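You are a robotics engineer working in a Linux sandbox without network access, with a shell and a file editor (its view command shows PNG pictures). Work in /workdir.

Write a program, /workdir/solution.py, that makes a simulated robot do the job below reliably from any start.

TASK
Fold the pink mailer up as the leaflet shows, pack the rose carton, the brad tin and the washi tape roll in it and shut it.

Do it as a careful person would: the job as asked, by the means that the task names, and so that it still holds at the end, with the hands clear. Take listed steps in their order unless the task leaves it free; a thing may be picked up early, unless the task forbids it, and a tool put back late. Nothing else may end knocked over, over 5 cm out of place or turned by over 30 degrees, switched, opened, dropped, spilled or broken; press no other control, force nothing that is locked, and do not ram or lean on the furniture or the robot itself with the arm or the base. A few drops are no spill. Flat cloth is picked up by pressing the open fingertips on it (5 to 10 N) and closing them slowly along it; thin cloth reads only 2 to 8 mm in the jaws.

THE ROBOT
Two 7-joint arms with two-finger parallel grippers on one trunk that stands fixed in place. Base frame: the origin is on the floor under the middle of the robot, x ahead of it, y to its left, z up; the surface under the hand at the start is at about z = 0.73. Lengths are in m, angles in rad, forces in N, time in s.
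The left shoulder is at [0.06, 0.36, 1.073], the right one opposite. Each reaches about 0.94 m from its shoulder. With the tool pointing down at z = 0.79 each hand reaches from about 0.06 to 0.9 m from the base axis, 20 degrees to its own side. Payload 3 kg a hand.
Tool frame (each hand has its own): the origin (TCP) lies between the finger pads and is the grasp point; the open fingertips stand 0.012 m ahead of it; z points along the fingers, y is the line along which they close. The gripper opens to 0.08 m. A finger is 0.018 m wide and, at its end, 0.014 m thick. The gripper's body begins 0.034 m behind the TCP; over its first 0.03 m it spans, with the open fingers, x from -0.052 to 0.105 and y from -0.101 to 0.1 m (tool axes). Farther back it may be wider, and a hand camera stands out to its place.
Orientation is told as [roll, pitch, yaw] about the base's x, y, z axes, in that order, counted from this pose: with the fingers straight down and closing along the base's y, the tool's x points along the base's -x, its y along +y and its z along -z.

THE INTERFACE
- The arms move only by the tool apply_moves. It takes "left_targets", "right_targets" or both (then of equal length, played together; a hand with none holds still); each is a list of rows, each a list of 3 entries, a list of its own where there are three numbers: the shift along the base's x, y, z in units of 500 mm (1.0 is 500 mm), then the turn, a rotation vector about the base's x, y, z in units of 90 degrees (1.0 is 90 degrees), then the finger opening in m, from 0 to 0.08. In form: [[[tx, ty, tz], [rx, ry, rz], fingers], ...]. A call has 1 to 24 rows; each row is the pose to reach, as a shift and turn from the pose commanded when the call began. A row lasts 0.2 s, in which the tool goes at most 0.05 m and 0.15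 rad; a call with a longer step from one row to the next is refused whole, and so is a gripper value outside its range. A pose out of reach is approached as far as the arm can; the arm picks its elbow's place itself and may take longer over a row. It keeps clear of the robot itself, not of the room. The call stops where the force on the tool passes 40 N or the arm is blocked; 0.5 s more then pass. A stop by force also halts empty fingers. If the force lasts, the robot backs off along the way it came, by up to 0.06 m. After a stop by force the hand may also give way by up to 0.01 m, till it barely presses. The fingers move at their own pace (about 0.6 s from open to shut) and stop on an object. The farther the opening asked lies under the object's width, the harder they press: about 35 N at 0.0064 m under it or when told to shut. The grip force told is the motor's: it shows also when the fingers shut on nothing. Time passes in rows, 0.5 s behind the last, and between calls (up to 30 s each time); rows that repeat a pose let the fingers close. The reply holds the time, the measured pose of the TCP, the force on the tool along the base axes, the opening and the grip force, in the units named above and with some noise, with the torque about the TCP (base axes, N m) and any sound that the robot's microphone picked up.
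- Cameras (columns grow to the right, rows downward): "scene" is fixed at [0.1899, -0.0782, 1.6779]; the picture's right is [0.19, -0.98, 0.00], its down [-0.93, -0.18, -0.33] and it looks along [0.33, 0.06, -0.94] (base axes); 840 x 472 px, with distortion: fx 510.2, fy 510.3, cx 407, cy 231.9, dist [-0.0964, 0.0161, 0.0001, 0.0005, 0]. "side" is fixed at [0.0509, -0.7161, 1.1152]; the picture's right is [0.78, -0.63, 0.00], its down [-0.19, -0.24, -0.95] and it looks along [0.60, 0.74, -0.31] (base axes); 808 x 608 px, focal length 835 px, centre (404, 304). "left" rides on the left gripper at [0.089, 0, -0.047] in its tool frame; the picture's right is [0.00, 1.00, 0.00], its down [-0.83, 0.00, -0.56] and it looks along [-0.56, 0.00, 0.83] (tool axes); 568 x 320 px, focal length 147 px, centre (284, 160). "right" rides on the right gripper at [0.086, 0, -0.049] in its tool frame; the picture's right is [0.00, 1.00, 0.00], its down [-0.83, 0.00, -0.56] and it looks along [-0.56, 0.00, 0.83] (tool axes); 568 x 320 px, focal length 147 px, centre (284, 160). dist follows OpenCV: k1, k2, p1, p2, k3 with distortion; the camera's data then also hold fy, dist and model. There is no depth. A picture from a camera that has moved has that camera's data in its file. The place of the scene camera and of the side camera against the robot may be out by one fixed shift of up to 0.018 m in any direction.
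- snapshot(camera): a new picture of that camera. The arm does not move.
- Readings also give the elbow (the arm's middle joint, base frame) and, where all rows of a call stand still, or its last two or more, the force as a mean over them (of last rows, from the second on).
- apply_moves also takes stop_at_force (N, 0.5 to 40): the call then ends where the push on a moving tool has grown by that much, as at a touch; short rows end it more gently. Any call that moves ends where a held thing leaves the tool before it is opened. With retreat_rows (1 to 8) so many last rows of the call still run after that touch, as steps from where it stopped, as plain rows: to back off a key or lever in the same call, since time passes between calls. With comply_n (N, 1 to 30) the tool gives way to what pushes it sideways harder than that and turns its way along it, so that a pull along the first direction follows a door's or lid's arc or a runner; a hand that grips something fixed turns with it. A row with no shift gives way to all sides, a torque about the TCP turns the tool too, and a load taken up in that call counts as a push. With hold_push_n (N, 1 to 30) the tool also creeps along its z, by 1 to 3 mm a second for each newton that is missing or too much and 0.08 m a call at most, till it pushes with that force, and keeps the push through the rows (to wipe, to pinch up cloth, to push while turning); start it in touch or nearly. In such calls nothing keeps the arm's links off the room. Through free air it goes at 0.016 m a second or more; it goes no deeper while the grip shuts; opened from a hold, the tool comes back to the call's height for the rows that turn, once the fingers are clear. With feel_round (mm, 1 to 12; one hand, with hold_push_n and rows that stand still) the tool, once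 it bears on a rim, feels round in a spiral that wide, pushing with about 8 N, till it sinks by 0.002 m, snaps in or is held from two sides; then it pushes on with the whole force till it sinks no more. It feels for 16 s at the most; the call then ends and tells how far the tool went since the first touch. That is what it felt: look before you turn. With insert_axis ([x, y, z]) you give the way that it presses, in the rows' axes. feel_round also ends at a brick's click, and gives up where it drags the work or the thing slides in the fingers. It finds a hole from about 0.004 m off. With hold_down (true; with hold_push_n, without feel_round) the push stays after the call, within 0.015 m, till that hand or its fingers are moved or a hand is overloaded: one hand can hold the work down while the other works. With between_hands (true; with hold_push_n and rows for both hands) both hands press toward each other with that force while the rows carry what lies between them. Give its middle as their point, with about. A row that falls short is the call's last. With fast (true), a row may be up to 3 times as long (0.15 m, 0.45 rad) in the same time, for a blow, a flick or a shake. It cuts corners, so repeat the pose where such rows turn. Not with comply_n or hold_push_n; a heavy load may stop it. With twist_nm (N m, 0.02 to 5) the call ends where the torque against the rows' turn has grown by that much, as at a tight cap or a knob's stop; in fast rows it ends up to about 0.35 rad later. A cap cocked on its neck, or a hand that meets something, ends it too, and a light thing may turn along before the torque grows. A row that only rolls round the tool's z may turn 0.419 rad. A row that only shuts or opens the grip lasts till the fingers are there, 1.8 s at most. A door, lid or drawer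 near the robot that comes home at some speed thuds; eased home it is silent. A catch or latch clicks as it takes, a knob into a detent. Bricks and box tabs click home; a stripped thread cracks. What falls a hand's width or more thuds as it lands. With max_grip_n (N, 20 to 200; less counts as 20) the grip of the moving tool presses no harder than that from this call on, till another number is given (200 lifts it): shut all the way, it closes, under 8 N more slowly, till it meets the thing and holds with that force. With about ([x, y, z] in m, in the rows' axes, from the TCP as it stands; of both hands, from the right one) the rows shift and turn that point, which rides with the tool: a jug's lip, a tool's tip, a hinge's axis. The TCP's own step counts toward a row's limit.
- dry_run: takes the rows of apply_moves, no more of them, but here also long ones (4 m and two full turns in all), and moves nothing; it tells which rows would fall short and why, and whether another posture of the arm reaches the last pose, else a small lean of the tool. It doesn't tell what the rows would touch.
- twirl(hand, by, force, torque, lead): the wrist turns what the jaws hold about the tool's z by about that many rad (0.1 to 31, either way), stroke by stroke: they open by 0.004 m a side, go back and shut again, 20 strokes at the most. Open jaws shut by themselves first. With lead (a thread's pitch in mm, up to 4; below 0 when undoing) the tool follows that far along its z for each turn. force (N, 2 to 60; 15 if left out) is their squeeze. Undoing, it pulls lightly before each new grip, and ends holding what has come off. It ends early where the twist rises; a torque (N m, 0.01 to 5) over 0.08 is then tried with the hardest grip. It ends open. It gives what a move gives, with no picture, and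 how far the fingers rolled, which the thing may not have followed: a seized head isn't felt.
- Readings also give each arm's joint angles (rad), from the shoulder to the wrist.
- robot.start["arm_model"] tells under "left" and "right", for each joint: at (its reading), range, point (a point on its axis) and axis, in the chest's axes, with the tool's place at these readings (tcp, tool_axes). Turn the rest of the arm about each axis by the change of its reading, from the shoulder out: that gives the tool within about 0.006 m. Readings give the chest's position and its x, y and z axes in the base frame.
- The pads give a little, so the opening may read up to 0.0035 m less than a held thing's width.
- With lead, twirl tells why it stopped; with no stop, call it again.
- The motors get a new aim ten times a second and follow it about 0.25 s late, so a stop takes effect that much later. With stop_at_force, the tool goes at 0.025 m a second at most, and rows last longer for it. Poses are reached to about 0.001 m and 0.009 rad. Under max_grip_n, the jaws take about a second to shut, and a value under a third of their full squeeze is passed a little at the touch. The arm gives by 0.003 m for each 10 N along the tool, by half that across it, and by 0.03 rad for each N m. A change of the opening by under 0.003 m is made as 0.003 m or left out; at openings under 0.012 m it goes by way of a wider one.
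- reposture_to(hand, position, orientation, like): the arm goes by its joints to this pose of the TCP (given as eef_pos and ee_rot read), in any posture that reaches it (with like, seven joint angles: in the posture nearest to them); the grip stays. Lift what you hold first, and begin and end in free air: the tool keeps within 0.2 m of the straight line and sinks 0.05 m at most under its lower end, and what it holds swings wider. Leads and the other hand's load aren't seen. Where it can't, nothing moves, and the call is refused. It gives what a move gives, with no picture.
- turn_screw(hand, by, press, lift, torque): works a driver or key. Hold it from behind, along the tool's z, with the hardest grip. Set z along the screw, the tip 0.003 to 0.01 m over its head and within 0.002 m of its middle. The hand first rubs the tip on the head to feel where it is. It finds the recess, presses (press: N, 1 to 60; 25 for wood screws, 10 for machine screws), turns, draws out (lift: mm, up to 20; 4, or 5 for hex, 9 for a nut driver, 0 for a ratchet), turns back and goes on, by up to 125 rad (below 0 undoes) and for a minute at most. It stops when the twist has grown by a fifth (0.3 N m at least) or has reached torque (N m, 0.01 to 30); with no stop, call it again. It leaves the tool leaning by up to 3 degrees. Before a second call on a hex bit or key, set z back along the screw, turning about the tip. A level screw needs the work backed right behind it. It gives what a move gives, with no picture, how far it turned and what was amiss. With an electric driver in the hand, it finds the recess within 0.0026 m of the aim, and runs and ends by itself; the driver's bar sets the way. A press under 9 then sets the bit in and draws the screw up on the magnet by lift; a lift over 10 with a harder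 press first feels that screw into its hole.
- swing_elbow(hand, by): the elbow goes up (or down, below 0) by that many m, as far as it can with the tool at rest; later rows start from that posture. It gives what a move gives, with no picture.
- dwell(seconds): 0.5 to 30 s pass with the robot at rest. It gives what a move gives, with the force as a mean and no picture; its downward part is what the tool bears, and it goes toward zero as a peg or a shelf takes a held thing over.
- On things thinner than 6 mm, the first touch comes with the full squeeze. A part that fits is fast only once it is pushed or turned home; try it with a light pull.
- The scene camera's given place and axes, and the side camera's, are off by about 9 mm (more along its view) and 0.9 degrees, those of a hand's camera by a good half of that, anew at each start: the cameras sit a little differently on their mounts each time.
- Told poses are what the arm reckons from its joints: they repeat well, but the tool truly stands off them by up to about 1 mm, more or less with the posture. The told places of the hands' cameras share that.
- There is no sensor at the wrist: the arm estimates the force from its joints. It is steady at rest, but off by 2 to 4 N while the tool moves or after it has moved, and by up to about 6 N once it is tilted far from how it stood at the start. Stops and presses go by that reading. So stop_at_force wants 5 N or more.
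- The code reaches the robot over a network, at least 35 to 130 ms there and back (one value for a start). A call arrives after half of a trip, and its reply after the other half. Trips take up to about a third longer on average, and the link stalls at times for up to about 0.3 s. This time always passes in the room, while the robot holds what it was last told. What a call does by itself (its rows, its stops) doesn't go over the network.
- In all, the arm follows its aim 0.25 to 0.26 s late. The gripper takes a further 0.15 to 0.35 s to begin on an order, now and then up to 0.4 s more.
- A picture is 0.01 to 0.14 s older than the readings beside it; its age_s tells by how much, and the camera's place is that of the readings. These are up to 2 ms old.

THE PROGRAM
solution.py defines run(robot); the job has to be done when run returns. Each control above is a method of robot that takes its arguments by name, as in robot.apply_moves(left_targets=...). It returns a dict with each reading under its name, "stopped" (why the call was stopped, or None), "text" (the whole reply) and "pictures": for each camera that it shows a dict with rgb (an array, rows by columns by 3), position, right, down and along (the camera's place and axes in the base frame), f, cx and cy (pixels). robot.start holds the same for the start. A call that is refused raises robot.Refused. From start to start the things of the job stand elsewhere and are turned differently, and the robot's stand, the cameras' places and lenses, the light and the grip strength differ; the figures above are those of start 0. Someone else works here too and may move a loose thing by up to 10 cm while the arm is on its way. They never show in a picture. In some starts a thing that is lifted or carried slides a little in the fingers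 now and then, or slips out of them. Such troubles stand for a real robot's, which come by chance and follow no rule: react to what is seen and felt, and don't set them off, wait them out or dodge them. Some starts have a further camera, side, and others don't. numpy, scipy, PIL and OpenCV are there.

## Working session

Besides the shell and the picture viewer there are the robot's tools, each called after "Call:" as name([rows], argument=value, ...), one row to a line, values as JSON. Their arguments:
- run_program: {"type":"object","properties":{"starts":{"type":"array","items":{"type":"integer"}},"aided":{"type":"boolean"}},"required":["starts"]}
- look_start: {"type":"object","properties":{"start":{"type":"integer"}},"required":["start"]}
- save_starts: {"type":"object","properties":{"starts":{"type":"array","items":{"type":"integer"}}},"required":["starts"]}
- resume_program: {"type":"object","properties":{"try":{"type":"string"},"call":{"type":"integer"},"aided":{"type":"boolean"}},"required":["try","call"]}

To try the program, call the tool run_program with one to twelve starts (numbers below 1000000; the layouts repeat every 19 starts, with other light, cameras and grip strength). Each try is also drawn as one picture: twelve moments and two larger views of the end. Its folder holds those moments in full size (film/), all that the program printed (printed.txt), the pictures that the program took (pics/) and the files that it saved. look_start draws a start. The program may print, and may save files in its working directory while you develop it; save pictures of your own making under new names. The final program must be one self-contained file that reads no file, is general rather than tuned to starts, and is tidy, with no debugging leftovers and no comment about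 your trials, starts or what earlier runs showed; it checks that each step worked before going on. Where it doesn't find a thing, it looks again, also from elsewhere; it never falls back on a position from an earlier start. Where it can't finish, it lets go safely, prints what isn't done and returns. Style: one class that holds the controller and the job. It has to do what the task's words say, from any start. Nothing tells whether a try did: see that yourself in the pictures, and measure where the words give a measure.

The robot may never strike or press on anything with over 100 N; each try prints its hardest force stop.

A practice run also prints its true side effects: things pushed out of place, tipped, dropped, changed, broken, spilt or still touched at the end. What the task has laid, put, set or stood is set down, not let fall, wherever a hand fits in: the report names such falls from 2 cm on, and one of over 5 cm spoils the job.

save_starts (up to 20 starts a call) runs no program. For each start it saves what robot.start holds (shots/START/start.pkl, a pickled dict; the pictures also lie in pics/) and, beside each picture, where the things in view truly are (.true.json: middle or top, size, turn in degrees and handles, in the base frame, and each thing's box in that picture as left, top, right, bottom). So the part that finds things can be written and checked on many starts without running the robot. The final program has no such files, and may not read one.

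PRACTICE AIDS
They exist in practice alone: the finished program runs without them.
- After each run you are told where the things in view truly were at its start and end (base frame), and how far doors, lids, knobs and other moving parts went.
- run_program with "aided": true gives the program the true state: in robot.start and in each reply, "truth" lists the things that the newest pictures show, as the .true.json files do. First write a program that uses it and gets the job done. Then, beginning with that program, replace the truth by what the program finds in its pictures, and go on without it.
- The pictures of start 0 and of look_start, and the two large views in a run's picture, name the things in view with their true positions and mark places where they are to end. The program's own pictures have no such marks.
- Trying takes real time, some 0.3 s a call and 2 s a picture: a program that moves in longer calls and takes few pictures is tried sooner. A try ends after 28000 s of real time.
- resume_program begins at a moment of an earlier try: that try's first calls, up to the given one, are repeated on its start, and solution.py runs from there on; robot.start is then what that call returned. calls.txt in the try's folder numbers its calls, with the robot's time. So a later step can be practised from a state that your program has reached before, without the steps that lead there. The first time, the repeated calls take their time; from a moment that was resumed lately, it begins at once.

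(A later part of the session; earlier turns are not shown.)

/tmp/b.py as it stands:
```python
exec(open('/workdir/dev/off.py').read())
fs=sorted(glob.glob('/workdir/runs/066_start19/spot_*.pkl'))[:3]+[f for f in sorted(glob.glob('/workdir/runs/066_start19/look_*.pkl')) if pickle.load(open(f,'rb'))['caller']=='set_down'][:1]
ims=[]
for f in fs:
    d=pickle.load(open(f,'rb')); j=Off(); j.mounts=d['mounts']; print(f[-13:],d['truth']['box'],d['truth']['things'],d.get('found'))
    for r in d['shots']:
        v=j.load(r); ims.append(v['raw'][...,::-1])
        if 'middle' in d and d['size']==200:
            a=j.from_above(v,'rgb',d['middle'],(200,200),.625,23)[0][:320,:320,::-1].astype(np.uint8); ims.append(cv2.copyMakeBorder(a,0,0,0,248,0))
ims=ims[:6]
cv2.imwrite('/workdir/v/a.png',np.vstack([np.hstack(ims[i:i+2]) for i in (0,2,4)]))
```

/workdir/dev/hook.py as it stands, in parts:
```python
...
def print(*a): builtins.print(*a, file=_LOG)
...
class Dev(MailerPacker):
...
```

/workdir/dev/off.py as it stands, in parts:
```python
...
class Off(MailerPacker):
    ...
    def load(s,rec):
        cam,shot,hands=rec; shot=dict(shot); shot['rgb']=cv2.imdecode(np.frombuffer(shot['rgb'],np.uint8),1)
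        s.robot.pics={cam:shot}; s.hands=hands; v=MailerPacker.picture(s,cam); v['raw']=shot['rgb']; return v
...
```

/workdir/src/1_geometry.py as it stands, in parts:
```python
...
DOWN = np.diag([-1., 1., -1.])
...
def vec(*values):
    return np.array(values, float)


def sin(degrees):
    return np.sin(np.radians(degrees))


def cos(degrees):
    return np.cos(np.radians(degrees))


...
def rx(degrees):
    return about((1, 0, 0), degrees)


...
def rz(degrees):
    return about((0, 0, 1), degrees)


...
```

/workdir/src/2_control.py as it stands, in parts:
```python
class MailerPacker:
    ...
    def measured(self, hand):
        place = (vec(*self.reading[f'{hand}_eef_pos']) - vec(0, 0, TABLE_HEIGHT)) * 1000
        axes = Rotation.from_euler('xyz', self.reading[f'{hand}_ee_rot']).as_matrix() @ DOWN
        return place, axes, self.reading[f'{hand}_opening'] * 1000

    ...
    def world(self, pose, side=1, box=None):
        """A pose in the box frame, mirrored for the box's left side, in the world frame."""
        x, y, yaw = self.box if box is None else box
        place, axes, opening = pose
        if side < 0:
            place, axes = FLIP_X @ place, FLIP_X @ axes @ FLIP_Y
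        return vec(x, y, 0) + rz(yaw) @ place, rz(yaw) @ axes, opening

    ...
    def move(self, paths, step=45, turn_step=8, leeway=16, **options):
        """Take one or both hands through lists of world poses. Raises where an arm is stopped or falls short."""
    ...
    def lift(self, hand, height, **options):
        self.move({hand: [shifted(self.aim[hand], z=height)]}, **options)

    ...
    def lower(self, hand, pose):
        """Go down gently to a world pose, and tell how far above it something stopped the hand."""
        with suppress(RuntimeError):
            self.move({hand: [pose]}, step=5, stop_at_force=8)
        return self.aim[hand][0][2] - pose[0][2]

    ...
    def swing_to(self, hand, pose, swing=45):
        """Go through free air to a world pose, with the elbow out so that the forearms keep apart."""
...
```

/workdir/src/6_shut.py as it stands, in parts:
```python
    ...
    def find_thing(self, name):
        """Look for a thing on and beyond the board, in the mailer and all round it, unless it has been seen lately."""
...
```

View /tmp/w.png

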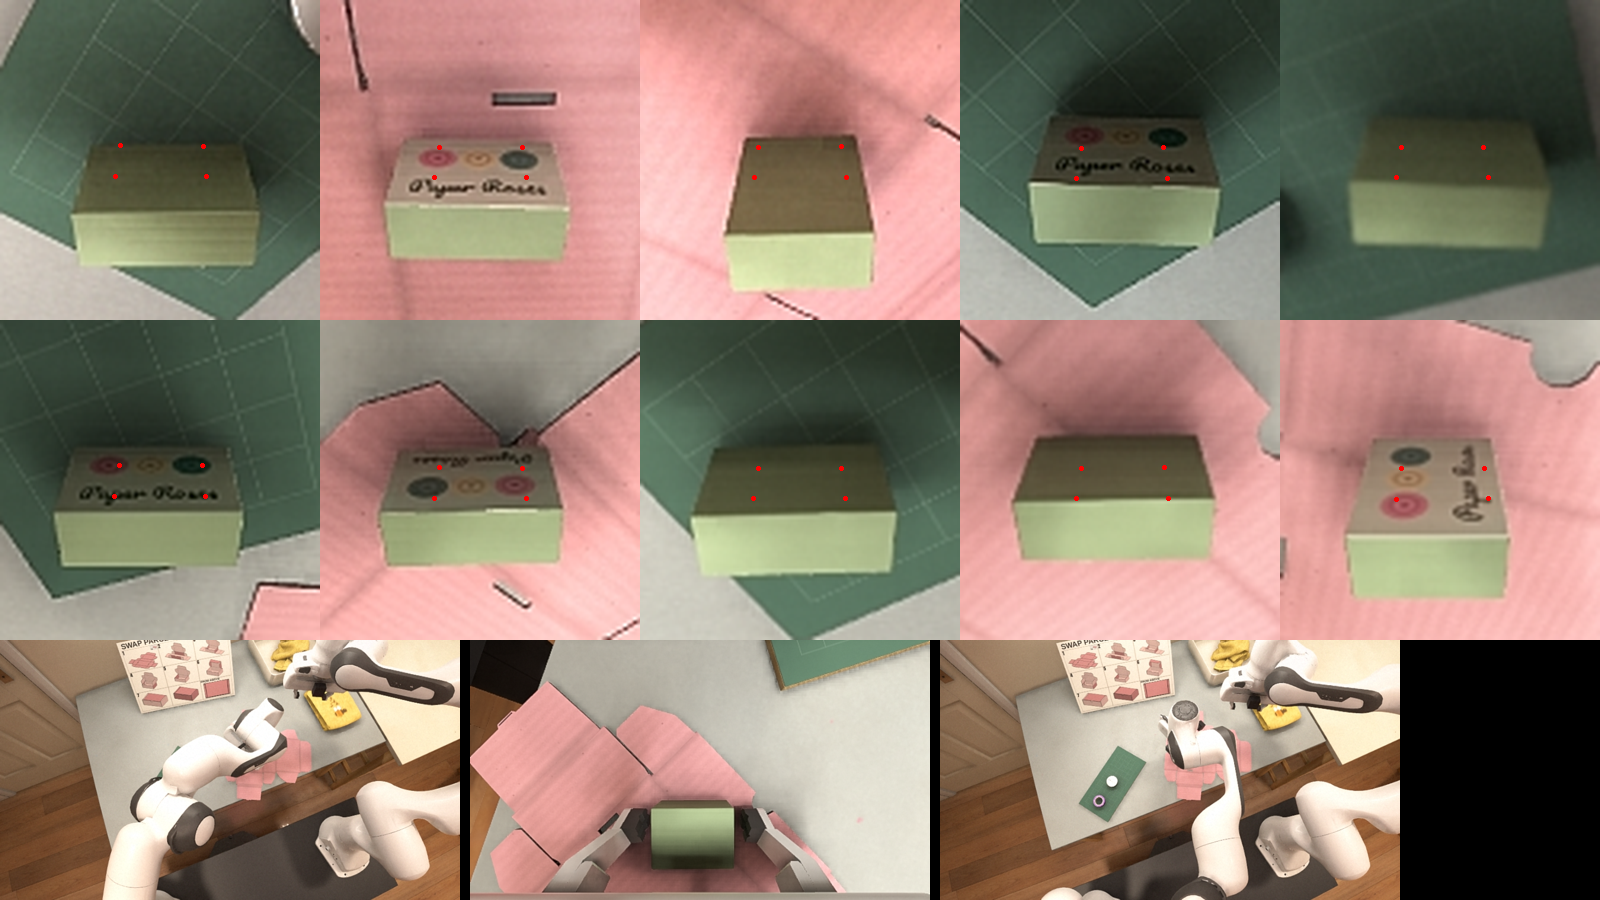

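```bash
cd /workdir && cat > dev/x_grip.py <<'E'
def _work(s):
    name='rose carton'; s.set_out=lambda: True
    blank=s.box.copy(); s.box=vec(465,-600,-90)
    rng=np.random.default_rng(int(abs(blank[0]*100)))
    s.find_thing(name); p=s.things.pop(name)
    for end,staged in ((0,0),(1,1),(1,0)):
        yaw=-90+wrap(p[2]+90*(1-end)+90+53,180)-53; size=54 if end else 40
        frame=vec(*p[:2],yaw)
        def by(x,h,o): return s.world((vec(x,-3,h),rx(8)@rz(90)@DOWN,o),box=frame)
        s.swing_to('left',by(0,110,size+18),25); s.move({'left':[by(0,50,size+18)]},step=20)
        if s.lower('left',by(0,p[3]+23.5,size+18))>3: print('blocked'); s.lift('left',80); continue
        print('== end',end,'staged',staged,'#%d'%s.robot.n); out=[]
        for k in range(12):
            x=(3.5 if k%2 else 0)*(k<11)
            s.move({'left':[by(x,p[3]+23.5,size+18)]*3},max_grip_n=200)
            if staged: s.move({'left':[by(x,p[3]+23.5,size+3)]*3},max_grip_n=20)
            s.move({'left':[by(x,p[3]+23.5,0)]*2},max_grip_n=20)
            out.append('%.1f/%.0f'%(s.measured('left')[2],s.reading['left_grasp_force']))
            s.move({'left':[by(x,p[3]+23.5,size+18)]*3})
        print(*out); s.lift('left',90)
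    print('end')
Dev.work=_work
E
python3 dev/b.py aided extra=dev/x_grip.py; python3 - <<'E'
import cv2,json,glob,numpy as np
cases=[('126',572.8,173.2,115),('126',427,-121.9,155),('126',430,-120.6,100),('176',614.5,222.5,50),('178',572.7,259.9,115),('180',538.4,21.7,160),('180',518.4,-122.2,20),('182',534.2,77.5,95),('182',481.2,-122,20),('182',485.6,-121.4,170)]
plain=[1,0,1,0,1,0,0,1,1,0]
wrap=lambda d,p:(d+p/2)%p-p/2
for i,(s,x,y,yaw) in enumerate(cases):
    a=np.radians(-90+wrap(yaw+90+53,180)-53); R=np.array([[np.cos(a),-np.sin(a),0],[np.sin(a),np.cos(a),0],[0,0,1]])
    eye=R@[0,-89,147]+[x,y,730]
    f=min(glob.glob('/workdir/runs/081_start%s/pics/*_left.json'%s),key=lambda f:np.linalg.norm(np.array(json.load(open(f))['position'])*1000-eye))
    c=json.load(open(f)); im=cv2.GaussianBlur(cv2.imread(f[:-4]+'png')[...,::-1].astype(np.float32),(0,0),.7); A=np.array([c['right'],c['down'],c['along']])
    o=[]
    for dy in (-2,0,2):
        P=np.array([[(u,-10.25+dy,z) for u in np.arange(-14,15,1)] for z in np.arange(14,34,1)])@R.T+[x,y,730]
        l=(P/1000-c['position'])@A.T; uv=(l[...,:2]/l[...,2:]*c['f']+[c['cx']-.5,c['cy']-.5]).astype(np.float32)
        g=np.log(cv2.remap(im,uv[...,0],uv[...,1],1)+8)
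        o.append(np.abs(np.diff(g,axis=1)).mean().round(4))
    print(s,plain[i],o)
E
```

```text
126 1 [np.float32(0.0098), np.float32(0.0087), np.float32(0.0083)]
126 0 [np.float32(0.0282), np.float32(0.028), np.float32(0.0302)]
126 1 [np.float32(0.0074), np.float32(0.0063), np.float32(0.0056)]
176 0 [np.float32(0.0431), np.float32(0.039), np.float32(0.0385)]
178 1 [np.float32(0.0059), np.float32(0.0062), np.float32(0.0066)]
180 0 [np.float32(0.0411), np.float32(0.044), np.float32(0.0394)]
180 0 [np.float32(0.029), np.float32(0.0251), np.float32(0.0233)]
182 1 [np.float32(0.0044), np.float32(0.0043), np.float32(0.0043)]
182 1 [np.float32(0.0032), np.float32(0.0037), np.float32(0.0042)]
182 0 [np.float32(0.0355), np.float32(0.0346), np.float32(0.036)]
```

Call:
run_program(starts=[176,195,157,178,180,182,126,173], aided=true)

```text
start 176: the program ran to its end; ended at 233 s after 158 calls; force stops 0; side effects: swap roses broken; picture: runs/082_start176/film.png
truly, at the start (base frame, m): pink mailer middle [0.463, -0.127, 0.731], turned -36.0 degrees; rose carton middle [0.62, 0.23, 0.746], turned -84.0 degrees; pink mailer inside top [0.465, -0.124, 0.733], turned -36.0 degrees; brad tin middle [0.53, 0.23, 0.746], turned -90.0 degrees; washi tape roll middle [0.44, 0.231, 0.746], turned -90.0 degrees; small project board middle [0.53, 0.23, 0.733], turned -90.0 degrees; pink mailer right outer wall middle [0.552, -0.192, 0.731], turned to -0.0 degrees (shut 90.0, open 0.0); pink mailer back wall middle [0.509, -0.064, 0.731], turned to -0.0 degrees (shut 90.0, open 0.0); pink mailer front wall middle [0.417, -0.19, 0.731], turned to 0.0 degrees (shut 90.0, open 0.0); pink mailer right wall top middle [0.576, -0.21, 0.731], turned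 to -0.0 degrees (shut 90.0, open 0.0); pink mailer right back ear middle [0.591, -0.126, 0.731], turned to 0.0 degrees (shut 90.0, open 0.0); pink mailer right front ear middle [0.5, -0.249, 0.731], turned to -0.0 degrees (shut 90.0, open 0.0); pink mailer right inner wall middle [0.599, -0.227, 0.731], turned to -0.0 degrees (shut 90.0, open 0.0); pink mailer left outer wall middle [0.374, -0.062, 0.731], turned to -0.0 degrees (shut 90.0, open 0.0); pink mailer lid middle [0.554, -0.002, 0.731], turned to -0.0 degrees (shut 90.0, open 0.0); pink mailer right lid wing middle [0.628, -0.056, 0.731], turned to 0.0 degrees (shut 90.0, open 0.0)
truly, at the end (base frame, m): pink mailer middle [0.463, -0.127, 0.731], turned -36.0 degrees; rose carton middle [0.622, 0.229, 0.746], turned -85.0 degrees; pink mailer inside top [0.465, -0.124, 0.733], turned -36.0 degrees; brad tin middle [0.53, 0.23, 0.746], turned -90.0 degrees; washi tape roll middle [0.44, 0.231, 0.746], turned -90.0 degrees; small project board middle [0.53, 0.23, 0.733], turned -90.0 degrees; pink mailer tuck flap middle [0.597, 0.056, 0.731], turned to -0.0 degrees (shut 90.0, open 0.0); pink mailer right front ear middle [0.5, -0.249, 0.731], turned to -0.0 degrees (shut 90.0, open 0.0); pink mailer right wall top middle [0.576, -0.21, 0.731], turned to -0.0 degrees (shut 90.0, open 0.0); pink mailer right outer wall middle [0.552, -0.192, 0.731], turned to -0.0 degrees (shut 90.0, open 0.0); pink mailer right inner wall middle [0.599, -0.227, 0.731], turned to -0.0 degrees (shut 90.0, open 0.0); pink mailer right back ear middle [0.591, -0.126, 0.731], turned to 0.0 degrees (shut 90.0, open 0.0); pink mailer left lid wing middle [0.481, 0.052, 0.731], turned to 0.0 degrees (shut 90.0, open 0.0);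 pink mailer front wall middle [0.417, -0.19, 0.731], turned to 0.0 degrees (shut 90.0, open 0.0); pink mailer lid middle [0.554, -0.002, 0.731], turned to -0.0 degrees (shut 90.0, open 0.0); pink mailer back wall middle [0.509, -0.064, 0.731], turned to -0.0 degrees (shut 90.0, open 0.0)
truly, parts that move: pink mailer right outer wall turns from 90 (shut) to 0 (open) degrees: -0 at the start, -0 to -0 on the way, -0 at the end; pink mailer back wall turns from 90 (shut) to 0 (open) degrees: -0 at the start, -0 to -0 on the way, -0 at the end; pink mailer front wall turns from 90 (shut) to 0 (open) degrees: 0 at the start, 0 to 0 on the way, 0 at the end; pink mailer right wall top turns from 90 (shut) to 0 (open) degrees: -0 at the start, -0 to -0 on the way, -0 at the end; pink mailer right back ear turns from 90 (shut) to 0 (open) degrees: 0 at the start, 0 to 0 on the way, 0 at the end; pink mailer right front ear turns from 90 (shut) to 0 (open) degrees: -0 at the start, -0 to -0 on the way, -0 at the end; pink mailer right inner wall turns from 90 (shut) to 0 (open) degrees: -0 at the start, -0 to -0 on the way, -0 at the end; pink mailer left outer wall turns from 90 (shut) to 0 (open) degrees: -0 at the start, -0 to -0 on the way, -0 at the end
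The mailer is folded, packed and shut.

start 195: the program ran to its end; ended at 236 s after 158 calls; force stops 0; side effects: none; picture: runs/082_start195/film.png
truly, at the start (base frame, m): pink mailer middle [0.463, -0.127, 0.731], turned -36.0 degrees; rose carton middle [0.62, 0.23, 0.746], turned -84.0 degrees; pink mailer inside top [0.465, -0.124, 0.733], turned -36.0 degrees; brad tin middle [0.53, 0.23, 0.746], turned -90.0 degrees; washi tape roll middle [0.44, 0.231, 0.746], turned -90.0 degrees; small project board middle [0.53, 0.23, 0.733], turned -90.0 degrees; pink mailer right back ear middle [0.591, -0.126, 0.731], turned to 0.0 degrees (shut 90.0, open 0.0); pink mailer right lid wing middle [0.628, -0.056, 0.731], turned to 0.0 degrees (shut 90.0, open 0.0); pink mailer right outer wall middle [0.552, -0.192, 0.731], turned to -0.0 degrees (shut 90.0, open 0.0); pink mailer right wall top middle [0.576, -0.21, 0.731], turned to -0.0 degrees (shut 90.0, open 0.0); pink mailer right inner wall middle [0.599, -0.227, 0.731], turned to -0.0 degrees (shut 90.0, open 0.0); pink mailer back wall middle [0.509, -0.064, 0.731], turned to -0.0 degrees (shut 90.0, open 0.0); pink mailer lid middle [0.554, -0.002, 0.731], turned to -0.0 degrees (shut 90.0, open 0.0); pink mailer right front ear middle [0.5, -0.249, 0.731], turned to -0.0 degrees (shut 90.0, open 0.0); mailer leaflet middle [0.886, -0.086, 0.863], turned -90.0 degrees; pink mailer tuck flap middle [0.597, 0.056, 0.731], turned to -0.0 degrees (shut 90.0, open 0.0)
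truly, at the end (base frame, m): pink mailer middle [0.463, -0.127, 0.731], turned -36.0 degrees; rose carton middle [0.62, 0.229, 0.746], turned -85.0 degrees; pink mailer inside top [0.465, -0.124, 0.733], turned -36.0 degrees; brad tin middle [0.53, 0.23, 0.746], turned -90.0 degrees; washi tape roll middle [0.44, 0.231, 0.746], turned -90.0 degrees; small project board middle [0.53, 0.23, 0.733], turned -90.0 degrees; pink mailer tuck flap middle [0.597, 0.056, 0.731], turned to -0.0 degrees (shut 90.0, open 0.0); pink mailer right front ear middle [0.5, -0.249, 0.731], turned to -0.0 degrees (shut 90.0, open 0.0); pink mailer right wall top middle [0.576, -0.21, 0.731], turned to -0.0 degrees (shut 90.0, open 0.0); pink mailer right outer wall middle [0.552, -0.192, 0.731], turned to -0.0 degrees (shut 90.0, open 0.0); pink mailer right inner wall middle [0.599, -0.227, 0.731], turned to -0.0 degrees (shut 90.0, open 0.0); pink mailer right back ear middle [0.591, -0.126, 0.731], turned to 0.0 degrees (shut 90.0, open 0.0); pink mailer left lid wing middle [0.481, 0.052, 0.731], turned to 0.0 degrees (shut 90.0, open 0.0); pink mailer front wall middle [0.417, -0.19, 0.731], turned to 0.0 degrees (shut 90.0, open 0.0); pink mailer lid middle [0.554, -0.002, 0.731], turned to -0.0 degrees (shut 90.0, open 0.0); pink mailer back wall middle [0.509, -0.064, 0.731], turned to -0.0 degrees (shut 90.0, open 0.0)
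truly, parts that move: pink mailer right back ear turns from 90 (shut) to 0 (open) degrees: 0 at the start, 0 to 0 on the way, 0 at the end; pink mailer right lid wing turns from 90 (shut) to 0 (open) degrees: 0 at the start, 0 to 0 on the way, 0 at the end; pink mailer right outer wall turns from 90 (shut) to 0 (open) degrees: -0 at the start, -0 to -0 on the way, -0 at the end; pink mailer right wall top turns from 90 (shut) to 0 (open) degrees: -0 at the start, -0 to -0 on the way, -0 at the end; pink mailer right inner wall turns from 90 (shut) to 0 (open) degrees: -0 at the start, -0 to -0 on the way, -0 at the end; pink mailer back wall turns from 90 (shut) to 0 (open) degrees: -0 at the start, -0 to -0 on the way, -0 at the end; pink mailer lid turns from 90 (shut) to 0 (open) degrees: -0 at the start, -0 to -0 on the way, -0 at the end; pink mailer right front ear turns from 90 (shut) to 0 (open) degrees: -0 at the start, -0 to -0 on the way, -0 at the end
The mailer is folded, packed and shut.

start 157: the program ran to its end; ended at 227 s after 158 calls; force stops 0; side effects: none; picture: runs/082_start157/film.png
truly, at the start (base frame, m): pink mailer middle [0.463, -0.127, 0.731], turned -36.0 degrees; rose carton middle [0.62, 0.23, 0.746], turned -84.0 degrees; pink mailer inside top [0.465, -0.124, 0.733], turned -36.0 degrees; brad tin middle [0.53, 0.23, 0.746], turned -90.0 degrees; washi tape roll middle [0.44, 0.231, 0.746], turned -90.0 degrees; pink mailer right wall top middle [0.576, -0.21, 0.731], turned to -0.0 degrees (shut 90.0, open 0.0); pink mailer right inner wall middle [0.599, -0.227, 0.731], turned to -0.0 degrees (shut 90.0, open 0.0); pink mailer right outer wall middle [0.552, -0.192, 0.731], turned to -0.0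 degrees (shut 90.0, open 0.0); pink mailer right back ear middle [0.591, -0.126, 0.731], turned to 0.0 degrees (shut 90.0, open 0.0); pink mailer right front ear middle [0.5, -0.249, 0.731], turned to -0.0 degrees (shut 90.0, open 0.0); pink mailer right lid wing middle [0.628, -0.056, 0.731], turned to 0.0 degrees (shut 90.0, open 0.0); pink mailer back wall middle [0.509, -0.064, 0.731], turned to -0.0 degrees (shut 90.0, open 0.0); pink mailer front wall middle [0.417, -0.19, 0.731], turned to 0.0 degrees (shut 90.0, open 0.0); pink mailer lid middle [0.554, -0.002, 0.731], turned to -0.0 degrees (shut 90.0, open 0.0); small project board middle [0.53, 0.23, 0.733], turned -90.0 degrees; mailer leaflet middle [0.886, -0.086, 0.863], turned -90.0 degrees
truly, at the end (base frame, m): pink mailer middle [0.463, -0.127, 0.731], turned -36.0 degrees; rose carton middle [0.622, 0.229, 0.746], turned -85.0 degrees; pink mailer inside top [0.465, -0.124, 0.733], turned -36.0 degrees; brad tin middle [0.53, 0.23, 0.746], turned -90.0 degrees; washi tape roll middle [0.44, 0.231, 0.746], turned -90.0 degrees; small project board middle [0.53, 0.23, 0.733], turned -90.0 degrees; pink mailer tuck flap middle [0.597, 0.056, 0.731], turned to -0.0 degrees (shut 90.0, open 0.0); pink mailer right front ear middle [0.5, -0.249, 0.731], turned to -0.0 degrees (shut 90.0, open 0.0); pink mailer right wall top middle [0.576, -0.21, 0.731], turned to -0.0 degrees (shut 90.0, open 0.0); pink mailer right outer wall middle [0.552, -0.192, 0.731], turned to -0.0 degrees (shut 90.0, open 0.0); pink mailer right inner wall middle [0.599, -0.227, 0.731], turned to -0.0 degrees (shut 90.0, open 0.0); pink mailer left lid wing middle [0.481, 0.052, 0.731], turned to 0.0 degrees (shut 90.0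, open 0.0); pink mailer front wall middle [0.417, -0.19, 0.731], turned to 0.0 degrees (shut 90.0, open 0.0); pink mailer right back ear middle [0.591, -0.126, 0.731], turned to 0.0 degrees (shut 90.0, open 0.0); pink mailer lid middle [0.554, -0.002, 0.731], turned to -0.0 degrees (shut 90.0, open 0.0); pink mailer back wall middle [0.509, -0.064, 0.731], turned to -0.0 degrees (shut 90.0, open 0.0)
truly, parts that move: pink mailer right wall top turns from 90 (shut) to 0 (open) degrees: -0 at the start, -0 to -0 on the way, -0 at the end; pink mailer right inner wall turns from 90 (shut) to 0 (open) degrees: -0 at the start, -0 to -0 on the way, -0 at the end; pink mailer right outer wall turns from 90 (shut) to 0 (open) degrees: -0 at the start, -0 to -0 on the way, -0 at the end; pink mailer right back ear turns from 90 (shut) to 0 (open) degrees: 0 at the start, 0 to 0 on the way, 0 at the end; pink mailer right front ear turns from 90 (shut) to 0 (open) degrees: -0 at the start, -0 to -0 on the way, -0 at the end; pink mailer right lid wing turns from 90 (shut) to 0 (open) degrees: 0 at the start, 0 to 0 on the way, 0 at the end; pink mailer back wall turns from 90 (shut) to 0 (open) degrees: -0 at the start, -0 to -0 on the way, -0 at the end; pink mailer front wall turns from 90 (shut) to 0 (open) degrees: 0 at the start, 0 to 0 on the way, 0 at the end
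The mailer is folded, packed and shut.

start 178: the program ran to its end; ended at 223 s after 158 calls; force stops 0; side effects: none; picture: runs/082_start178/film.png
truly, at the start (base frame, m): pink mailer middle [0.542, -0.197, 0.731], turned -74.0 degrees; rose carton middle [0.576, 0.264, 0.746], turned 51.0 degrees; pink mailer inside top [0.545, -0.196, 0.733], turned -74.0 degrees; brad tin middle [0.64, 0.201, 0.746], turned 45.0 degrees; washi tape roll middle [0.704, 0.137, 0.746], turned 45.0 degrees; pink mailer front wall middle [0.467, -0.219, 0.731], turned to 0.0 degrees (shut 90.0, open 0.0); small project board middle [0.64, 0.201, 0.733], turned 45.0 degrees; pink mailer right front ear middle [0.496, -0.317, 0.731], turned to -0.0 degrees (shut 90.0, open 0.0); pink mailer right outer wall middle [0.572, -0.303, 0.731], turned to -0.0 degrees (shut 90.0, open 0.0); pink mailer right wall top middle [0.58, -0.331, 0.731], turned to -0.0 degrees (shut 90.0, open 0.0); pink mailer left front ear middle [0.44, -0.12, 0.731], turned to -0.0 degrees (shut 90.0, open 0.0); pink mailer right inner wall middle [0.588, -0.359, 0.731], turned to -0.0 degrees (shut 90.0, open 0.0); pink mailer back wall middle [0.617, -0.175, 0.731], turned to -0.0 degrees (shut 90.0, open 0.0); pink mailer right back ear middle [0.644, -0.274, 0.731], turned to 0.0 degrees (shut 90.0, open 0.0); pink mailer left outer wall middle [0.511, -0.091, 0.731], turned to -0.0 degrees (shut 90.0, open 0.0); pink mailer left wall top middle [0.503, -0.063, 0.731], turned to -0.0 degrees (shut 90.0, open 0.0)
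truly, at the end (base frame, m): pink mailer middle [0.542, -0.197, 0.731], turned -74.0 degrees; rose carton middle [0.577, 0.262, 0.746], turned 50.0 degrees; pink mailer inside top [0.545, -0.196, 0.733], turned -74.0 degrees; brad tin middle [0.64, 0.201, 0.746], turned 45.0 degrees; washi tape roll middle [0.704, 0.137, 0.746], turned 45.0 degrees; small project board middle [0.64, 0.201, 0.733], turned 45.0 degrees; pink mailer right wall top middle [0.58, -0.331, 0.731], turned to -0.0 degrees (shut 90.0, open 0.0); pink mailer right inner wall middle [0.588, -0.359, 0.731], turned to -0.0 degrees (shut 90.0, open 0.0); pink mailer right outer wall middle [0.572, -0.303, 0.731], turned to -0.0 degrees (shut 90.0, open 0.0); pink mailer right back ear middle [0.644, -0.274, 0.731], turned to 0.0 degrees (shut 90.0, open 0.0); pink mailer right front ear middle [0.496, -0.317, 0.731], turned to -0.0 degrees (shut 90.0, open 0.0); pink mailer right lid wing middle [0.716, -0.242, 0.731], turned to 0.0 degrees (shut 90.0, open 0.0); pink mailer back wall middle [0.617, -0.175, 0.731], turned to -0.0 degrees (shut 90.0, open 0.0); pink mailer front wall middle [0.467, -0.219, 0.731], turned to 0.0 degrees (shut 90.0, open 0.0); pink mailer lid middle [0.69, -0.154, 0.731], turned to -0.0 degrees (shut 90.0, open 0.0); pink mailer left inner wall middle [0.495, -0.035, 0.731], turned to -0.0 degrees (shut 90.0, open 0.0)
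truly, parts that move: pink mailer front wall turns from 90 (shut) to 0 (open) degrees: 0 at the start, 0 to 0 on the way, 0 at the end; pink mailer right front ear turns from 90 (shut) to 0 (open) degrees: -0 at the start, -0 to -0 on the way, -0 at the end; pink mailer right outer wall turns from 90 (shut) to 0 (open) degrees: -0 at the start, -0 to -0 on the way, -0 at the end; pink mailer right wall top turns from 90 (shut) to 0 (open) degrees: -0 at the start, -0 to -0 on the way, -0 at the end; pink mailer left front ear turns from 90 (shut) to 0 (open) degrees: -0 at the start, -0 to -0 on the way, -0 at the end; pink mailer right inner wall turns from 90 (shut) to 0 (open) degrees: -0 at the start, -0 to -0 on the way, -0 at the end; pink mailer back wall turns from 90 (shut) to 0 (open) degrees: -0 at the start, -0 to -0 on the way, -0 at the end; pink mailer right back ear turns from 90 (shut) to 0 (open) degrees: 0 at the start, 0 to 0 on the way, 0 at the end
The mailer is folded, packed and shut.

start 180: the program ran to its end; ended at 231 s after 158 calls; force stops 0; side effects: none; picture: runs/082_start180/film.png
truly, at the start (base frame, m): pink mailer middle [0.523, -0.247, 0.731], turned -114.0 degrees; rose carton middle [0.543, 0.024, 0.746], turned -174.0 degrees; pink mailer inside top [0.527, -0.249, 0.733], turned -114.0 degrees; brad tin middle [0.544, 0.114, 0.746], turned 180.0 degrees; washi tape roll middle [0.544, 0.204, 0.746], turned 180.0 degrees; pink mailer front wall middle [0.452, -0.215, 0.731], turned to 0.0 degrees (shut 90.0, open 0.0); small project board middle [0.544, 0.114, 0.733], turned 180.0 degrees; pink mailer back wall middle [0.595, -0.279, 0.731], turned to -0.0 degrees (shut 90.0, open 0.0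); pink mailer left front ear middle [0.495, -0.122, 0.731], turned to -0.0 degrees (shut 90.0, open 0.0); pink mailer left outer wall middle [0.568, -0.147, 0.731], turned to -0.0 degrees (shut 90.0, open 0.0); pink mailer right front ear middle [0.412, -0.309, 0.731], turned to -0.0 degrees (shut 90.0, open 0.0); pink mailer right outer wall middle [0.478, -0.347, 0.731], turned to -0.0 degrees (shut 90.0, open 0.0); pink mailer left wall top middle [0.58, -0.119, 0.731], turned to -0.0 degrees (shut 90.0, open 0.0); pink mailer right wall top middle [0.466, -0.375, 0.731], turned to -0.0 degrees (shut 90.0, open 0.0); pink mailer left back ear middle [0.635, -0.185, 0.731], turned to 0.0 degrees (shut 90.0, open 0.0); pink mailer right back ear middle [0.551, -0.372, 0.731], turned to 0.0 degrees (shut 90.0, open 0.0)
truly, at the end (base frame, m): pink mailer middle [0.523, -0.247, 0.731], turned -114.0 degrees; rose carton middle [0.543, 0.023, 0.746], turned -175.0 degrees; pink mailer inside top [0.527, -0.249, 0.733], turned -114.0 degrees; brad tin middle [0.544, 0.114, 0.746], turned 180.0 degrees; washi tape roll middle [0.544, 0.204, 0.746], turned 180.0 degrees; small project board middle [0.544, 0.114, 0.733], turned 180.0 degrees; pink mailer left inner wall middle [0.592, -0.093, 0.731], turned to -0.0 degrees (shut 90.0, open 0.0); pink mailer left wall top middle [0.58, -0.119, 0.731], turned to -0.0 degrees (shut 90.0, open 0.0); pink mailer left front ear middle [0.495, -0.122, 0.731], turned to -0.0 degrees (shut 90.0, open 0.0); pink mailer left outer wall middle [0.568, -0.147, 0.731], turned to -0.0 degrees (shut 90.0, open 0.0); pink mailer right lid wing middle [0.628, -0.393, 0.731], turned to 0.0 degrees (shut 90.0, open 0.0); pink mailer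 right back ear middle [0.551, -0.372, 0.731], turned to 0.0 degrees (shut 90.0, open 0.0); pink mailer right outer wall middle [0.478, -0.347, 0.731], turned to -0.0 degrees (shut 90.0, open 0.0); pink mailer right wall top middle [0.466, -0.375, 0.731], turned to -0.0 degrees (shut 90.0, open 0.0); pink mailer lid middle [0.664, -0.31, 0.731], turned to -0.0 degrees (shut 90.0, open 0.0); pink mailer right inner wall middle [0.454, -0.401, 0.731], turned to -0.0 degrees (shut 90.0, open 0.0)
truly, parts that move: pink mailer front wall turns from 90 (shut) to 0 (open) degrees: 0 at the start, 0 to 0 on the way, 0 at the end; pink mailer back wall turns from 90 (shut) to 0 (open) degrees: -0 at the start, -0 to -0 on the way, -0 at the end; pink mailer left front ear turns from 90 (shut) to 0 (open) degrees: -0 at the start, -0 to -0 on the way, -0 at the end; pink mailer left outer wall turns from 90 (shut) to 0 (open) degrees: -0 at the start, -0 to -0 on the way, -0 at the end; pink mailer right front ear turns from 90 (shut) to 0 (open) degrees: -0 at the start, -0 to -0 on the way, -0 at the end; pink mailer right outer wall turns from 90 (shut) to 0 (open) degrees: -0 at the start, -0 to -0 on the way, -0 at the end; pink mailer left wall top turns from 90 (shut) to 0 (open) degrees: -0 at the start, -0 to -0 on the way, -0 at the end; pink mailer right wall top turns from 90 (shut) to 0 (open) degrees: -0 at the start, -0 to -0 on the way, -0 at the end
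The mailer is folded, packed and shut.

start 182: the program ran to its end; ended at 235 s after 158 calls; force stops 0; side effects: none; picture: runs/082_start182/film.png
truly, at the start (base frame, m): pink mailer middle [0.486, -0.184, 0.731], turned 154.0 degrees; rose carton middle [0.538, 0.083, 0.746], turned -136.0 degrees; pink mailer inside top [0.484, -0.188, 0.733], turned 154.0 degrees; brad tin middle [0.483, 0.154, 0.746], turned -142.0 degrees; washi tape roll middle [0.428, 0.226, 0.746], turned -142.0 degrees; pink mailer left back ear middle [0.545, -0.298, 0.731], turned to 0.0 degrees (shut 90.0, open 0.0); pink mailer left inner wall middle [0.638, -0.257, 0.731], turned to -0.0 degrees (shut 90.0, open 0.0); pink mailer left wall top middle [0.612, -0.245, 0.731], turned to -0.0 degrees (shut 90.0, open 0.0); pink mailer left lid wing middle [0.501, -0.364, 0.731], turned to 0.0 degrees (shut 90.0, open 0.0); pink mailer left outer wall middle [0.585, -0.232, 0.731], turned to -0.0 degrees (shut 90.0, open 0.0); pink mailer back wall middle [0.452, -0.255, 0.731], turned to -0.0 degrees (shut 90.0, open 0.0); pink mailer lid middle [0.419, -0.324, 0.731], turned to -0.0 degrees (shut 90.0, open 0.0); pink mailer left front ear middle [0.611, -0.16, 0.731], turned to -0.0 degrees (shut 90.0, open 0.0); small project board middle [0.483, 0.154, 0.733], turned -142.0 degrees; pink mailer tuck flap middle [0.388, -0.389, 0.731], turned to -0.0 degrees (shut 90.0, open 0.0); pink mailer front wall middle [0.52, -0.114, 0.731], turned to 0.0 degrees (shut 90.0, open 0.0)
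truly, at the end (base frame, m): pink mailer middle [0.486, -0.184, 0.731], turned 154.0 degrees; rose carton middle [0.539, 0.081, 0.746], turned -135.0 degrees; pink mailer inside top [0.484, -0.188, 0.733], turned 154.0 degrees; brad tin middle [0.483, 0.154, 0.746], turned -142.0 degrees; washi tape roll middle [0.428, 0.226, 0.746], turned -142.0 degrees; small project board middle [0.483, 0.154, 0.733], turned -142.0 degrees; pink mailer left lid wing middle [0.501, -0.364, 0.731], turned to 0.0 degrees (shut 90.0, open 0.0); pink mailer right front ear middle [0.427, -0.071, 0.731], turned to -0.0 degrees (shut 90.0, open 0.0); pink mailer front wall middle [0.52, -0.114, 0.731], turned to 0.0 degrees (shut 90.0, open 0.0); pink mailer left back ear middle [0.545, -0.298, 0.731], turned to 0.0 degrees (shut 90.0, open 0.0); pink mailer lid middle [0.419, -0.324, 0.731], turned to -0.0 degrees (shut 90.0, open 0.0); pink mailer tuck flap middle [0.388, -0.389, 0.731], turned to -0.0 degrees (shut 90.0, open 0.0); pink mailer back wall middle [0.452, -0.255, 0.731], turned to -0.0 degrees (shut 90.0, open 0.0); pink mailer left outer wall middle [0.585, -0.232, 0.731], turned to -0.0 degrees (shut 90.0, open 0.0); pink mailer left wall top middle [0.612, -0.245, 0.731], turned to -0.0 degrees (shut 90.0, open 0.0); pink mailer left front ear middle [0.611, -0.16, 0.731], turned to -0.0 degrees (shut 90.0, open 0.0)
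truly, parts that move: pink mailer left back ear turns from 90 (shut) to 0 (open) degrees: 0 at the start, 0 to 0 on the way, 0 at the end; pink mailer left inner wall turns from 90 (shut) to 0 (open) degrees: -0 at the start, -0 to -0 on the way, -0 at the end; pink mailer left wall top turns from 90 (shut) to 0 (open) degrees: -0 at the start, -0 to -0 on the way, -0 at the end; pink mailer left lid wing turns from 90 (shut) to 0 (open) degrees: 0 at the start, 0 to 0 on the way, 0 at the end; pink mailer left outer wall turns from 90 (shut) to 0 (open) degrees: -0 at the start, -0 to -0 on the way, -0 at the end; pink mailer back wall turns from 90 (shut) to 0 (open) degrees: -0 at the start, -0 to -0 on the way, -0 at the end; pink mailer lid turns from 90 (shut) to 0 (open) degrees: -0 at the start, -0 to -0 on the way, -0 at the end; pink mailer left front ear turns from 90 (shut) to 0 (open) degrees: -0 at the start, -0 to -0 on the way, -0 at the end
The mailer is folded, packed and shut.

start 126: the program ran to its end; ended at 237 s after 158 calls; force stops 0; side effects: none; picture: runs/082_start126/film.png
truly, at the start (base frame, m): pink mailer middle [0.421, -0.175, 0.731], turned -114.0 degrees; rose carton middle [0.578, 0.179, 0.746], turned -94.0 degrees; pink mailer inside top [0.425, -0.177, 0.733], turned -114.0 degrees; brad tin middle [0.489, 0.194, 0.746], turned -100.0 degrees; washi tape roll middle [0.401, 0.209, 0.746], turned -100.0 degrees; pink mailer back wall middle [0.493, -0.207, 0.731], turned to -0.0 degrees (shut 90.0, open 0.0); pink mailer left back ear middle [0.532, -0.112, 0.731], turned to 0.0 degrees (shut 90.0, open 0.0); pink mailer lid middle [0.563, -0.237, 0.731], turned to -0.0 degrees (shut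 90.0, open 0.0); pink mailer left lid wing middle [0.6, -0.154, 0.731], turned to 0.0 degrees (shut 90.0, open 0.0); pink mailer left outer wall middle [0.465, -0.074, 0.731], turned to -0.0 degrees (shut 90.0, open 0.0); pink mailer right back ear middle [0.45, -0.3, 0.731], turned to 0.0 degrees (shut 90.0, open 0.0); pink mailer left wall top middle [0.477, -0.047, 0.731], turned to -0.0 degrees (shut 90.0, open 0.0); pink mailer right lid wing middle [0.527, -0.321, 0.731], turned to 0.0 degrees (shut 90.0, open 0.0); pink mailer tuck flap middle [0.629, -0.266, 0.731], turned to -0.0 degrees (shut 90.0, open 0.0); pink mailer right outer wall middle [0.377, -0.276, 0.731], turned to -0.0 degrees (shut 90.0, open 0.0); pink mailer left inner wall middle [0.489, -0.02, 0.731], turned to -0.0 degrees (shut 90.0, open 0.0)
truly, at the end (base frame, m): pink mailer middle [0.421, -0.175, 0.731], turned -114.0 degrees; rose carton middle [0.578, 0.177, 0.746], turned -95.0 degrees; pink mailer inside top [0.425, -0.177, 0.733], turned -114.0 degrees; brad tin middle [0.489, 0.194, 0.746], turned -100.0 degrees; washi tape roll middle [0.401, 0.209, 0.746], turned -100.0 degrees; small project board middle [0.489, 0.194, 0.733], turned -100.0 degrees; pink mailer right lid wing middle [0.527, -0.321, 0.731], turned to 0.0 degrees (shut 90.0, open 0.0); pink mailer right back ear middle [0.45, -0.3, 0.731], turned to 0.0 degrees (shut 90.0, open 0.0); pink mailer left inner wall middle [0.489, -0.02, 0.731], turned to -0.0 degrees (shut 90.0, open 0.0); pink mailer lid middle [0.563, -0.237, 0.731], turned to -0.0 degrees (shut 90.0, open 0.0); pink mailer back wall middle [0.493, -0.207, 0.731], turned to -0.0 degrees (shut 90.0, open 0.0); pink mailer tuck flap middle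 [0.629, -0.266, 0.731], turned to -0.0 degrees (shut 90.0, open 0.0); pink mailer right wall top middle [0.365, -0.303, 0.731], turned to -0.0 degrees (shut 90.0, open 0.0); pink mailer right outer wall middle [0.377, -0.276, 0.731], turned to -0.0 degrees (shut 90.0, open 0.0); pink mailer right inner wall middle [0.353, -0.33, 0.731], turned to -0.0 degrees (shut 90.0, open 0.0); pink mailer left wall top middle [0.477, -0.047, 0.731], turned to -0.0 degrees (shut 90.0, open 0.0)
truly, parts that move: pink mailer back wall turns from 90 (shut) to 0 (open) degrees: -0 at the start, -0 to -0 on the way, -0 at the end; pink mailer left back ear turns from 90 (shut) to 0 (open) degrees: 0 at the start, 0 to 0 on the way, 0 at the end; pink mailer lid turns from 90 (shut) to 0 (open) degrees: -0 at the start, -0 to -0 on the way, -0 at the end; pink mailer left lid wing turns from 90 (shut) to 0 (open) degrees: 0 at the start, 0 to 0 on the way, 0 at the end; pink mailer left outer wall turns from 90 (shut) to 0 (open) degrees: -0 at the start, -0 to -0 on the way, -0 at the end; pink mailer right back ear turns from 90 (shut) to 0 (open) degrees: 0 at the start, 0 to 0 on the way, 0 at the end; pink mailer left wall top turns from 90 (shut) to 0 (open) degrees: -0 at the start, -0 to -0 on the way, -0 at the end; pink mailer right lid wing turns from 90 (shut) to 0 (open) degrees: 0 at the start, 0 to 0 on the way, 0 at the end
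The mailer is folded, packed and shut.

start 173: the program ran to its end; ended at 245 s after 158 calls; force stops 0; side effects: none; picture: runs/082_start173/film.png
truly, at the start (base frame, m): pink mailer middle [0.393, -0.012, 0.731], turned -97.0 degrees; rose carton middle [0.567, 0.254, 0.746], turned -95.0 degrees; pink mailer inside top [0.397, -0.012, 0.733], turned -97.0 degrees; brad tin middle [0.479, 0.271, 0.746], turned -101.0 degrees; washi tape roll middle [0.39, 0.288, 0.746], turned -101.0 degrees; small project board middle [0.479, 0.271, 0.733], turned -101.0 degrees; pink mailer back wall middle [0.47, -0.021, 0.731], turned to -0.0 degrees (shut 90.0, open 0.0); pink mailer lid middle [0.546, -0.031, 0.731], turned to -0.0 degrees (shut 90.0, open 0.0); pink mailer right back ear middle [0.456, -0.123, 0.731], turned to 0.0 degrees (shut 90.0, open 0.0); pink mailer right lid wing middle [0.535, -0.121, 0.731], turned to 0.0 degrees (shut 90.0, open 0.0); pink mailer right outer wall middle [0.379, -0.121, 0.731], turned to -0.0 degrees (shut 90.0, open 0.0); pink mailer left back ear middle [0.481, 0.08, 0.731], turned to 0.0 degrees (shut 90.0, open 0.0); pink mailer left lid wing middle [0.558, 0.059, 0.731], turned to 0.0 degrees (shut 90.0, open 0.0); pink mailer tuck flap middle [0.618, -0.04, 0.731], turned to -0.0 degrees (shut 90.0, open 0.0); pink mailer right wall top middle [0.375, -0.15, 0.731], turned to -0.0 degrees (shut 90.0, open 0.0); pink mailer left outer wall middle [0.406, 0.098, 0.731], turned to -0.0 degrees (shut 90.0, open 0.0)
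truly, at the end (base frame, m): pink mailer middle [0.393, -0.012, 0.731], turned -97.0 degrees; rose carton middle [0.568, 0.253, 0.746], turned -95.0 degrees; pink mailer inside top [0.397, -0.012, 0.733], turned -97.0 degrees; brad tin middle [0.479, 0.271, 0.746], turned -101.0 degrees; washi tape roll middle [0.39, 0.288, 0.746], turned -101.0 degrees; small project board middle [0.479, 0.271, 0.733], turned -101.0 degrees; pink mailer left inner wall middle [0.414, 0.156, 0.731], turned to -0.0 degrees (shut 90.0, open 0.0); pink mailer left back ear middle [0.481, 0.08, 0.731], turned to 0.0 degrees (shut 90.0, open 0.0); pink mailer right back ear middle [0.456, -0.123, 0.731], turned to 0.0 degrees (shut 90.0, open 0.0); pink mailer left lid wing middle [0.558, 0.059, 0.731], turned to 0.0 degrees (shut 90.0, open 0.0); pink mailer right lid wing middle [0.535, -0.121, 0.731], turned to 0.0 degrees (shut 90.0, open 0.0); pink mailer left wall top middle [0.41, 0.127, 0.731], turned to -0.0 degrees (shut 90.0, open 0.0); pink mailer right wall top middle [0.375, -0.15, 0.731], turned to -0.0 degrees (shut 90.0, open 0.0); pink mailer left outer wall middle [0.406, 0.098, 0.731], turned to -0.0 degrees (shut 90.0, open 0.0); pink mailer right inner wall middle [0.372, -0.179, 0.731], turned to -0.0 degrees (shut 90.0, open 0.0); pink mailer right outer wall middle [0.379, -0.121, 0.731], turned to -0.0 degrees (shut 90.0, open 0.0)
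truly, parts that move: pink mailer back wall turns from 90 (shut) to 0 (open) degrees: -0 at the start, -0 to -0 on the way, -0 at the end; pink mailer lid turns from 90 (shut) to 0 (open) degrees: -0 at the start, -0 to -0 on the way, -0 at the end; pink mailer right back ear turns from 90 (shut) to 0 (open) degrees: 0 at the start, 0 to 0 on the way, 0 at the end; pink mailer right lid wing turns from 90 (shut) to 0 (open) degrees: 0 at the start, 0 to 0 on the way, 0 at the end; pink mailer right outer wall turns from 90 (shut) to 0 (open) degrees: -0 at the start, -0 to -0 on the way, -0 at the end; pink mailer left back ear turns from 90 (shut) to 0 (open) degrees: 0 at the start, 0 to 0 on the way, 0 at the end; pink mailer left lid wing turns from 90 (shut) to 0 (open) degrees: 0 at the start, 0 to 0 on the way, 0 at the end; pink mailer tuck flap turns from 90 (shut) to 0 (open) degrees: -0 at the start, -0 to -0 on the way, -0 at the end
The mailer is folded, packed and shut.
```

```bash
cd /workdir; for d in runs/082_*; do echo "## $d"; grep -v "spot \|^found\|changed by as much\|LIMIT\|^end\|^The" $d/log.txt | cut -c1-130 | tr '\n' '|' | cut -c1-520; echo; done
```

```text
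## runs/082_start126
== end 0 staged 0 #27|38.7/18 38.7/17 38.7/17 38.7/18 38.7/18 38.7/18 38.7/17 38.7/18 38.7/18 38.7/18 38.7/17 38.7/18|== end 1 staged 1 #68|52.4/17 52.4/18 52.4/18 52.4/18 52.4/18 52.4/18 52.4/17 52.4/18 52.4/17 52.4/17 52.4/17 52.4/17|== end 1 staged 0 #121|52.4/17 52.4/18 52.4/17 52.4/17 52.4/18 52.4/18 52.4/18 52.4/18 52.4/17 52.4/18 52.4/18 52.4/18|

## runs/082_start157
== end 0 staged 0 #27|38.5/18 38.5/18 38.5/18 38.5/18 38.5/18 38.5/18 38.5/18 38.5/18 38.5/18 38.5/18 38.5/18 38.5/18|== end 1 staged 1 #68|52.3/18 52.3/17 52.3/18 52.3/18 52.3/18 52.3/18 52.3/18 52.3/18 52.3/18 52.3/18 52.3/18 52.3/18|== end 1 staged 0 #121|52.3/18 52.3/18 52.3/18 52.3/18 52.3/18 52.3/18 52.3/18 52.3/18 52.3/18 52.3/18 52.3/18 52.3/18|

## runs/082_start173
== end 0 staged 0 #27|38.4/18 38.4/18 38.4/18 38.4/18 38.4/18 38.4/18 38.4/18 38.4/19 38.4/18 38.4/18 38.4/18 38.4/18|== end 1 staged 1 #68|52.2/19 52.2/18 52.2/18 52.2/18 52.2/18 52.2/18 52.2/18 52.2/19 52.2/18 52.2/18 52.2/18 52.2/18|== end 1 staged 0 #121|52.2/18 52.2/18 52.2/18 52.2/18 52.2/18 52.2/18 52.2/18 52.2/18 52.2/19 52.2/18 52.2/18 52.2/19|

## runs/082_start176
== end 0 staged 0 #27|36.7/19 36.1/20 35.8/20 35.8/21 35.8/20 35.8/21 35.8/20 35.8/21 35.8/21 35.8/21 35.8/21 35.8/21|== end 1 staged 1 #68|   #83 heard: crack|50.1/18 49.3/20 49.0/20 48.7/20 48.7/21 48.7/20 48.7/21 48.7/21 48.4/21 48.4/21 48.4/22 48.4/21|== end 1 staged 0 #121|48.4/20 48.4/21 48.4/21 48.4/21 48.4/21 48.4/21 48.4/21 48.4/20 48.4/21 48.4/21 48.4/22 48.4/21|

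## runs/082_start178
== end 0 staged 0 #27|38.4/17 38.4/18 38.4/18 38.4/17 38.8/17 38.8/17 38.4/17 38.4/17 38.4/17 38.4/17 38.4/18 38.4/18|== end 1 staged 1 #68|52.4/17 52.4/17 52.4/18 52.4/18 52.4/17 52.4/18 52.4/16 52.4/19 52.4/18 52.4/18 52.4/18 52.4/18|== end 1 staged 0 #121|52.4/18 52.4/18 52.4/18 52.4/18 52.4/18 52.4/18 52.4/18 52.4/19 52.4/18 52.4/18 52.4/18 52.4/17|

## runs/082_start180
== end 0 staged 0 #27|38.7/17 38.5/17 38.5/18 38.5/18 38.5/17 38.5/18 38.5/17 38.5/17 38.5/17 38.5/17 38.5/17 38.5/17|== end 1 staged 1 #68|52.4/17 52.4/17 52.4/17 52.4/17 52.4/17 52.4/17 52.4/17 52.4/17 52.4/17 52.4/17 52.4/17 52.4/17|== end 1 staged 0 #121|52.4/17 52.4/17 52.4/17 52.4/18 52.4/17 52.4/17 52.4/17 52.4/17 52.4/17 52.4/17 52.4/17 52.4/17|

## runs/082_start182
== end 0 staged 0 #27|38.6/17 38.6/17 38.6/17 38.6/17 38.6/18 38.6/17 38.6/17 38.6/17 38.6/17 38.6/18 38.6/17 38.6/17|== end 1 staged 1 #68|52.1/17 52.1/17 52.1/17 52.1/18 52.1/17 52.1/16 52.1/17 52.1/17 52.1/18 52.1/18 52.1/18 52.1/17|== end 1 staged 0 #121|52.1/18 52.1/17 52.1/16 52.1/17 52.1/17 52.1/17 52.1/17 52.1/17 52.1/17 52.1/17 52.1/16 52.1/17|

## runs/082_start195
== end 0 staged 0 #27|38.7/21 38.7/22 38.7/21 38.7/21 38.7/22 38.7/20 38.7/21 38.7/21 38.4/21 38.7/21 38.7/21 38.7/21|== end 1 staged 1 #68|52.2/20 52.2/20 52.2/20 52.2/21 52.2/21 52.2/21 52.2/20 52.2/21 52.2/21 52.2/21 52.2/20 52.2/21|== end 1 staged 0 #121|52.2/21 52.2/21 52.2/21 52.2/21 52.2/21 52.2/21 52.2/21 52.2/20 52.2/20 52.2/20 52.2/21 52.2/21|
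```

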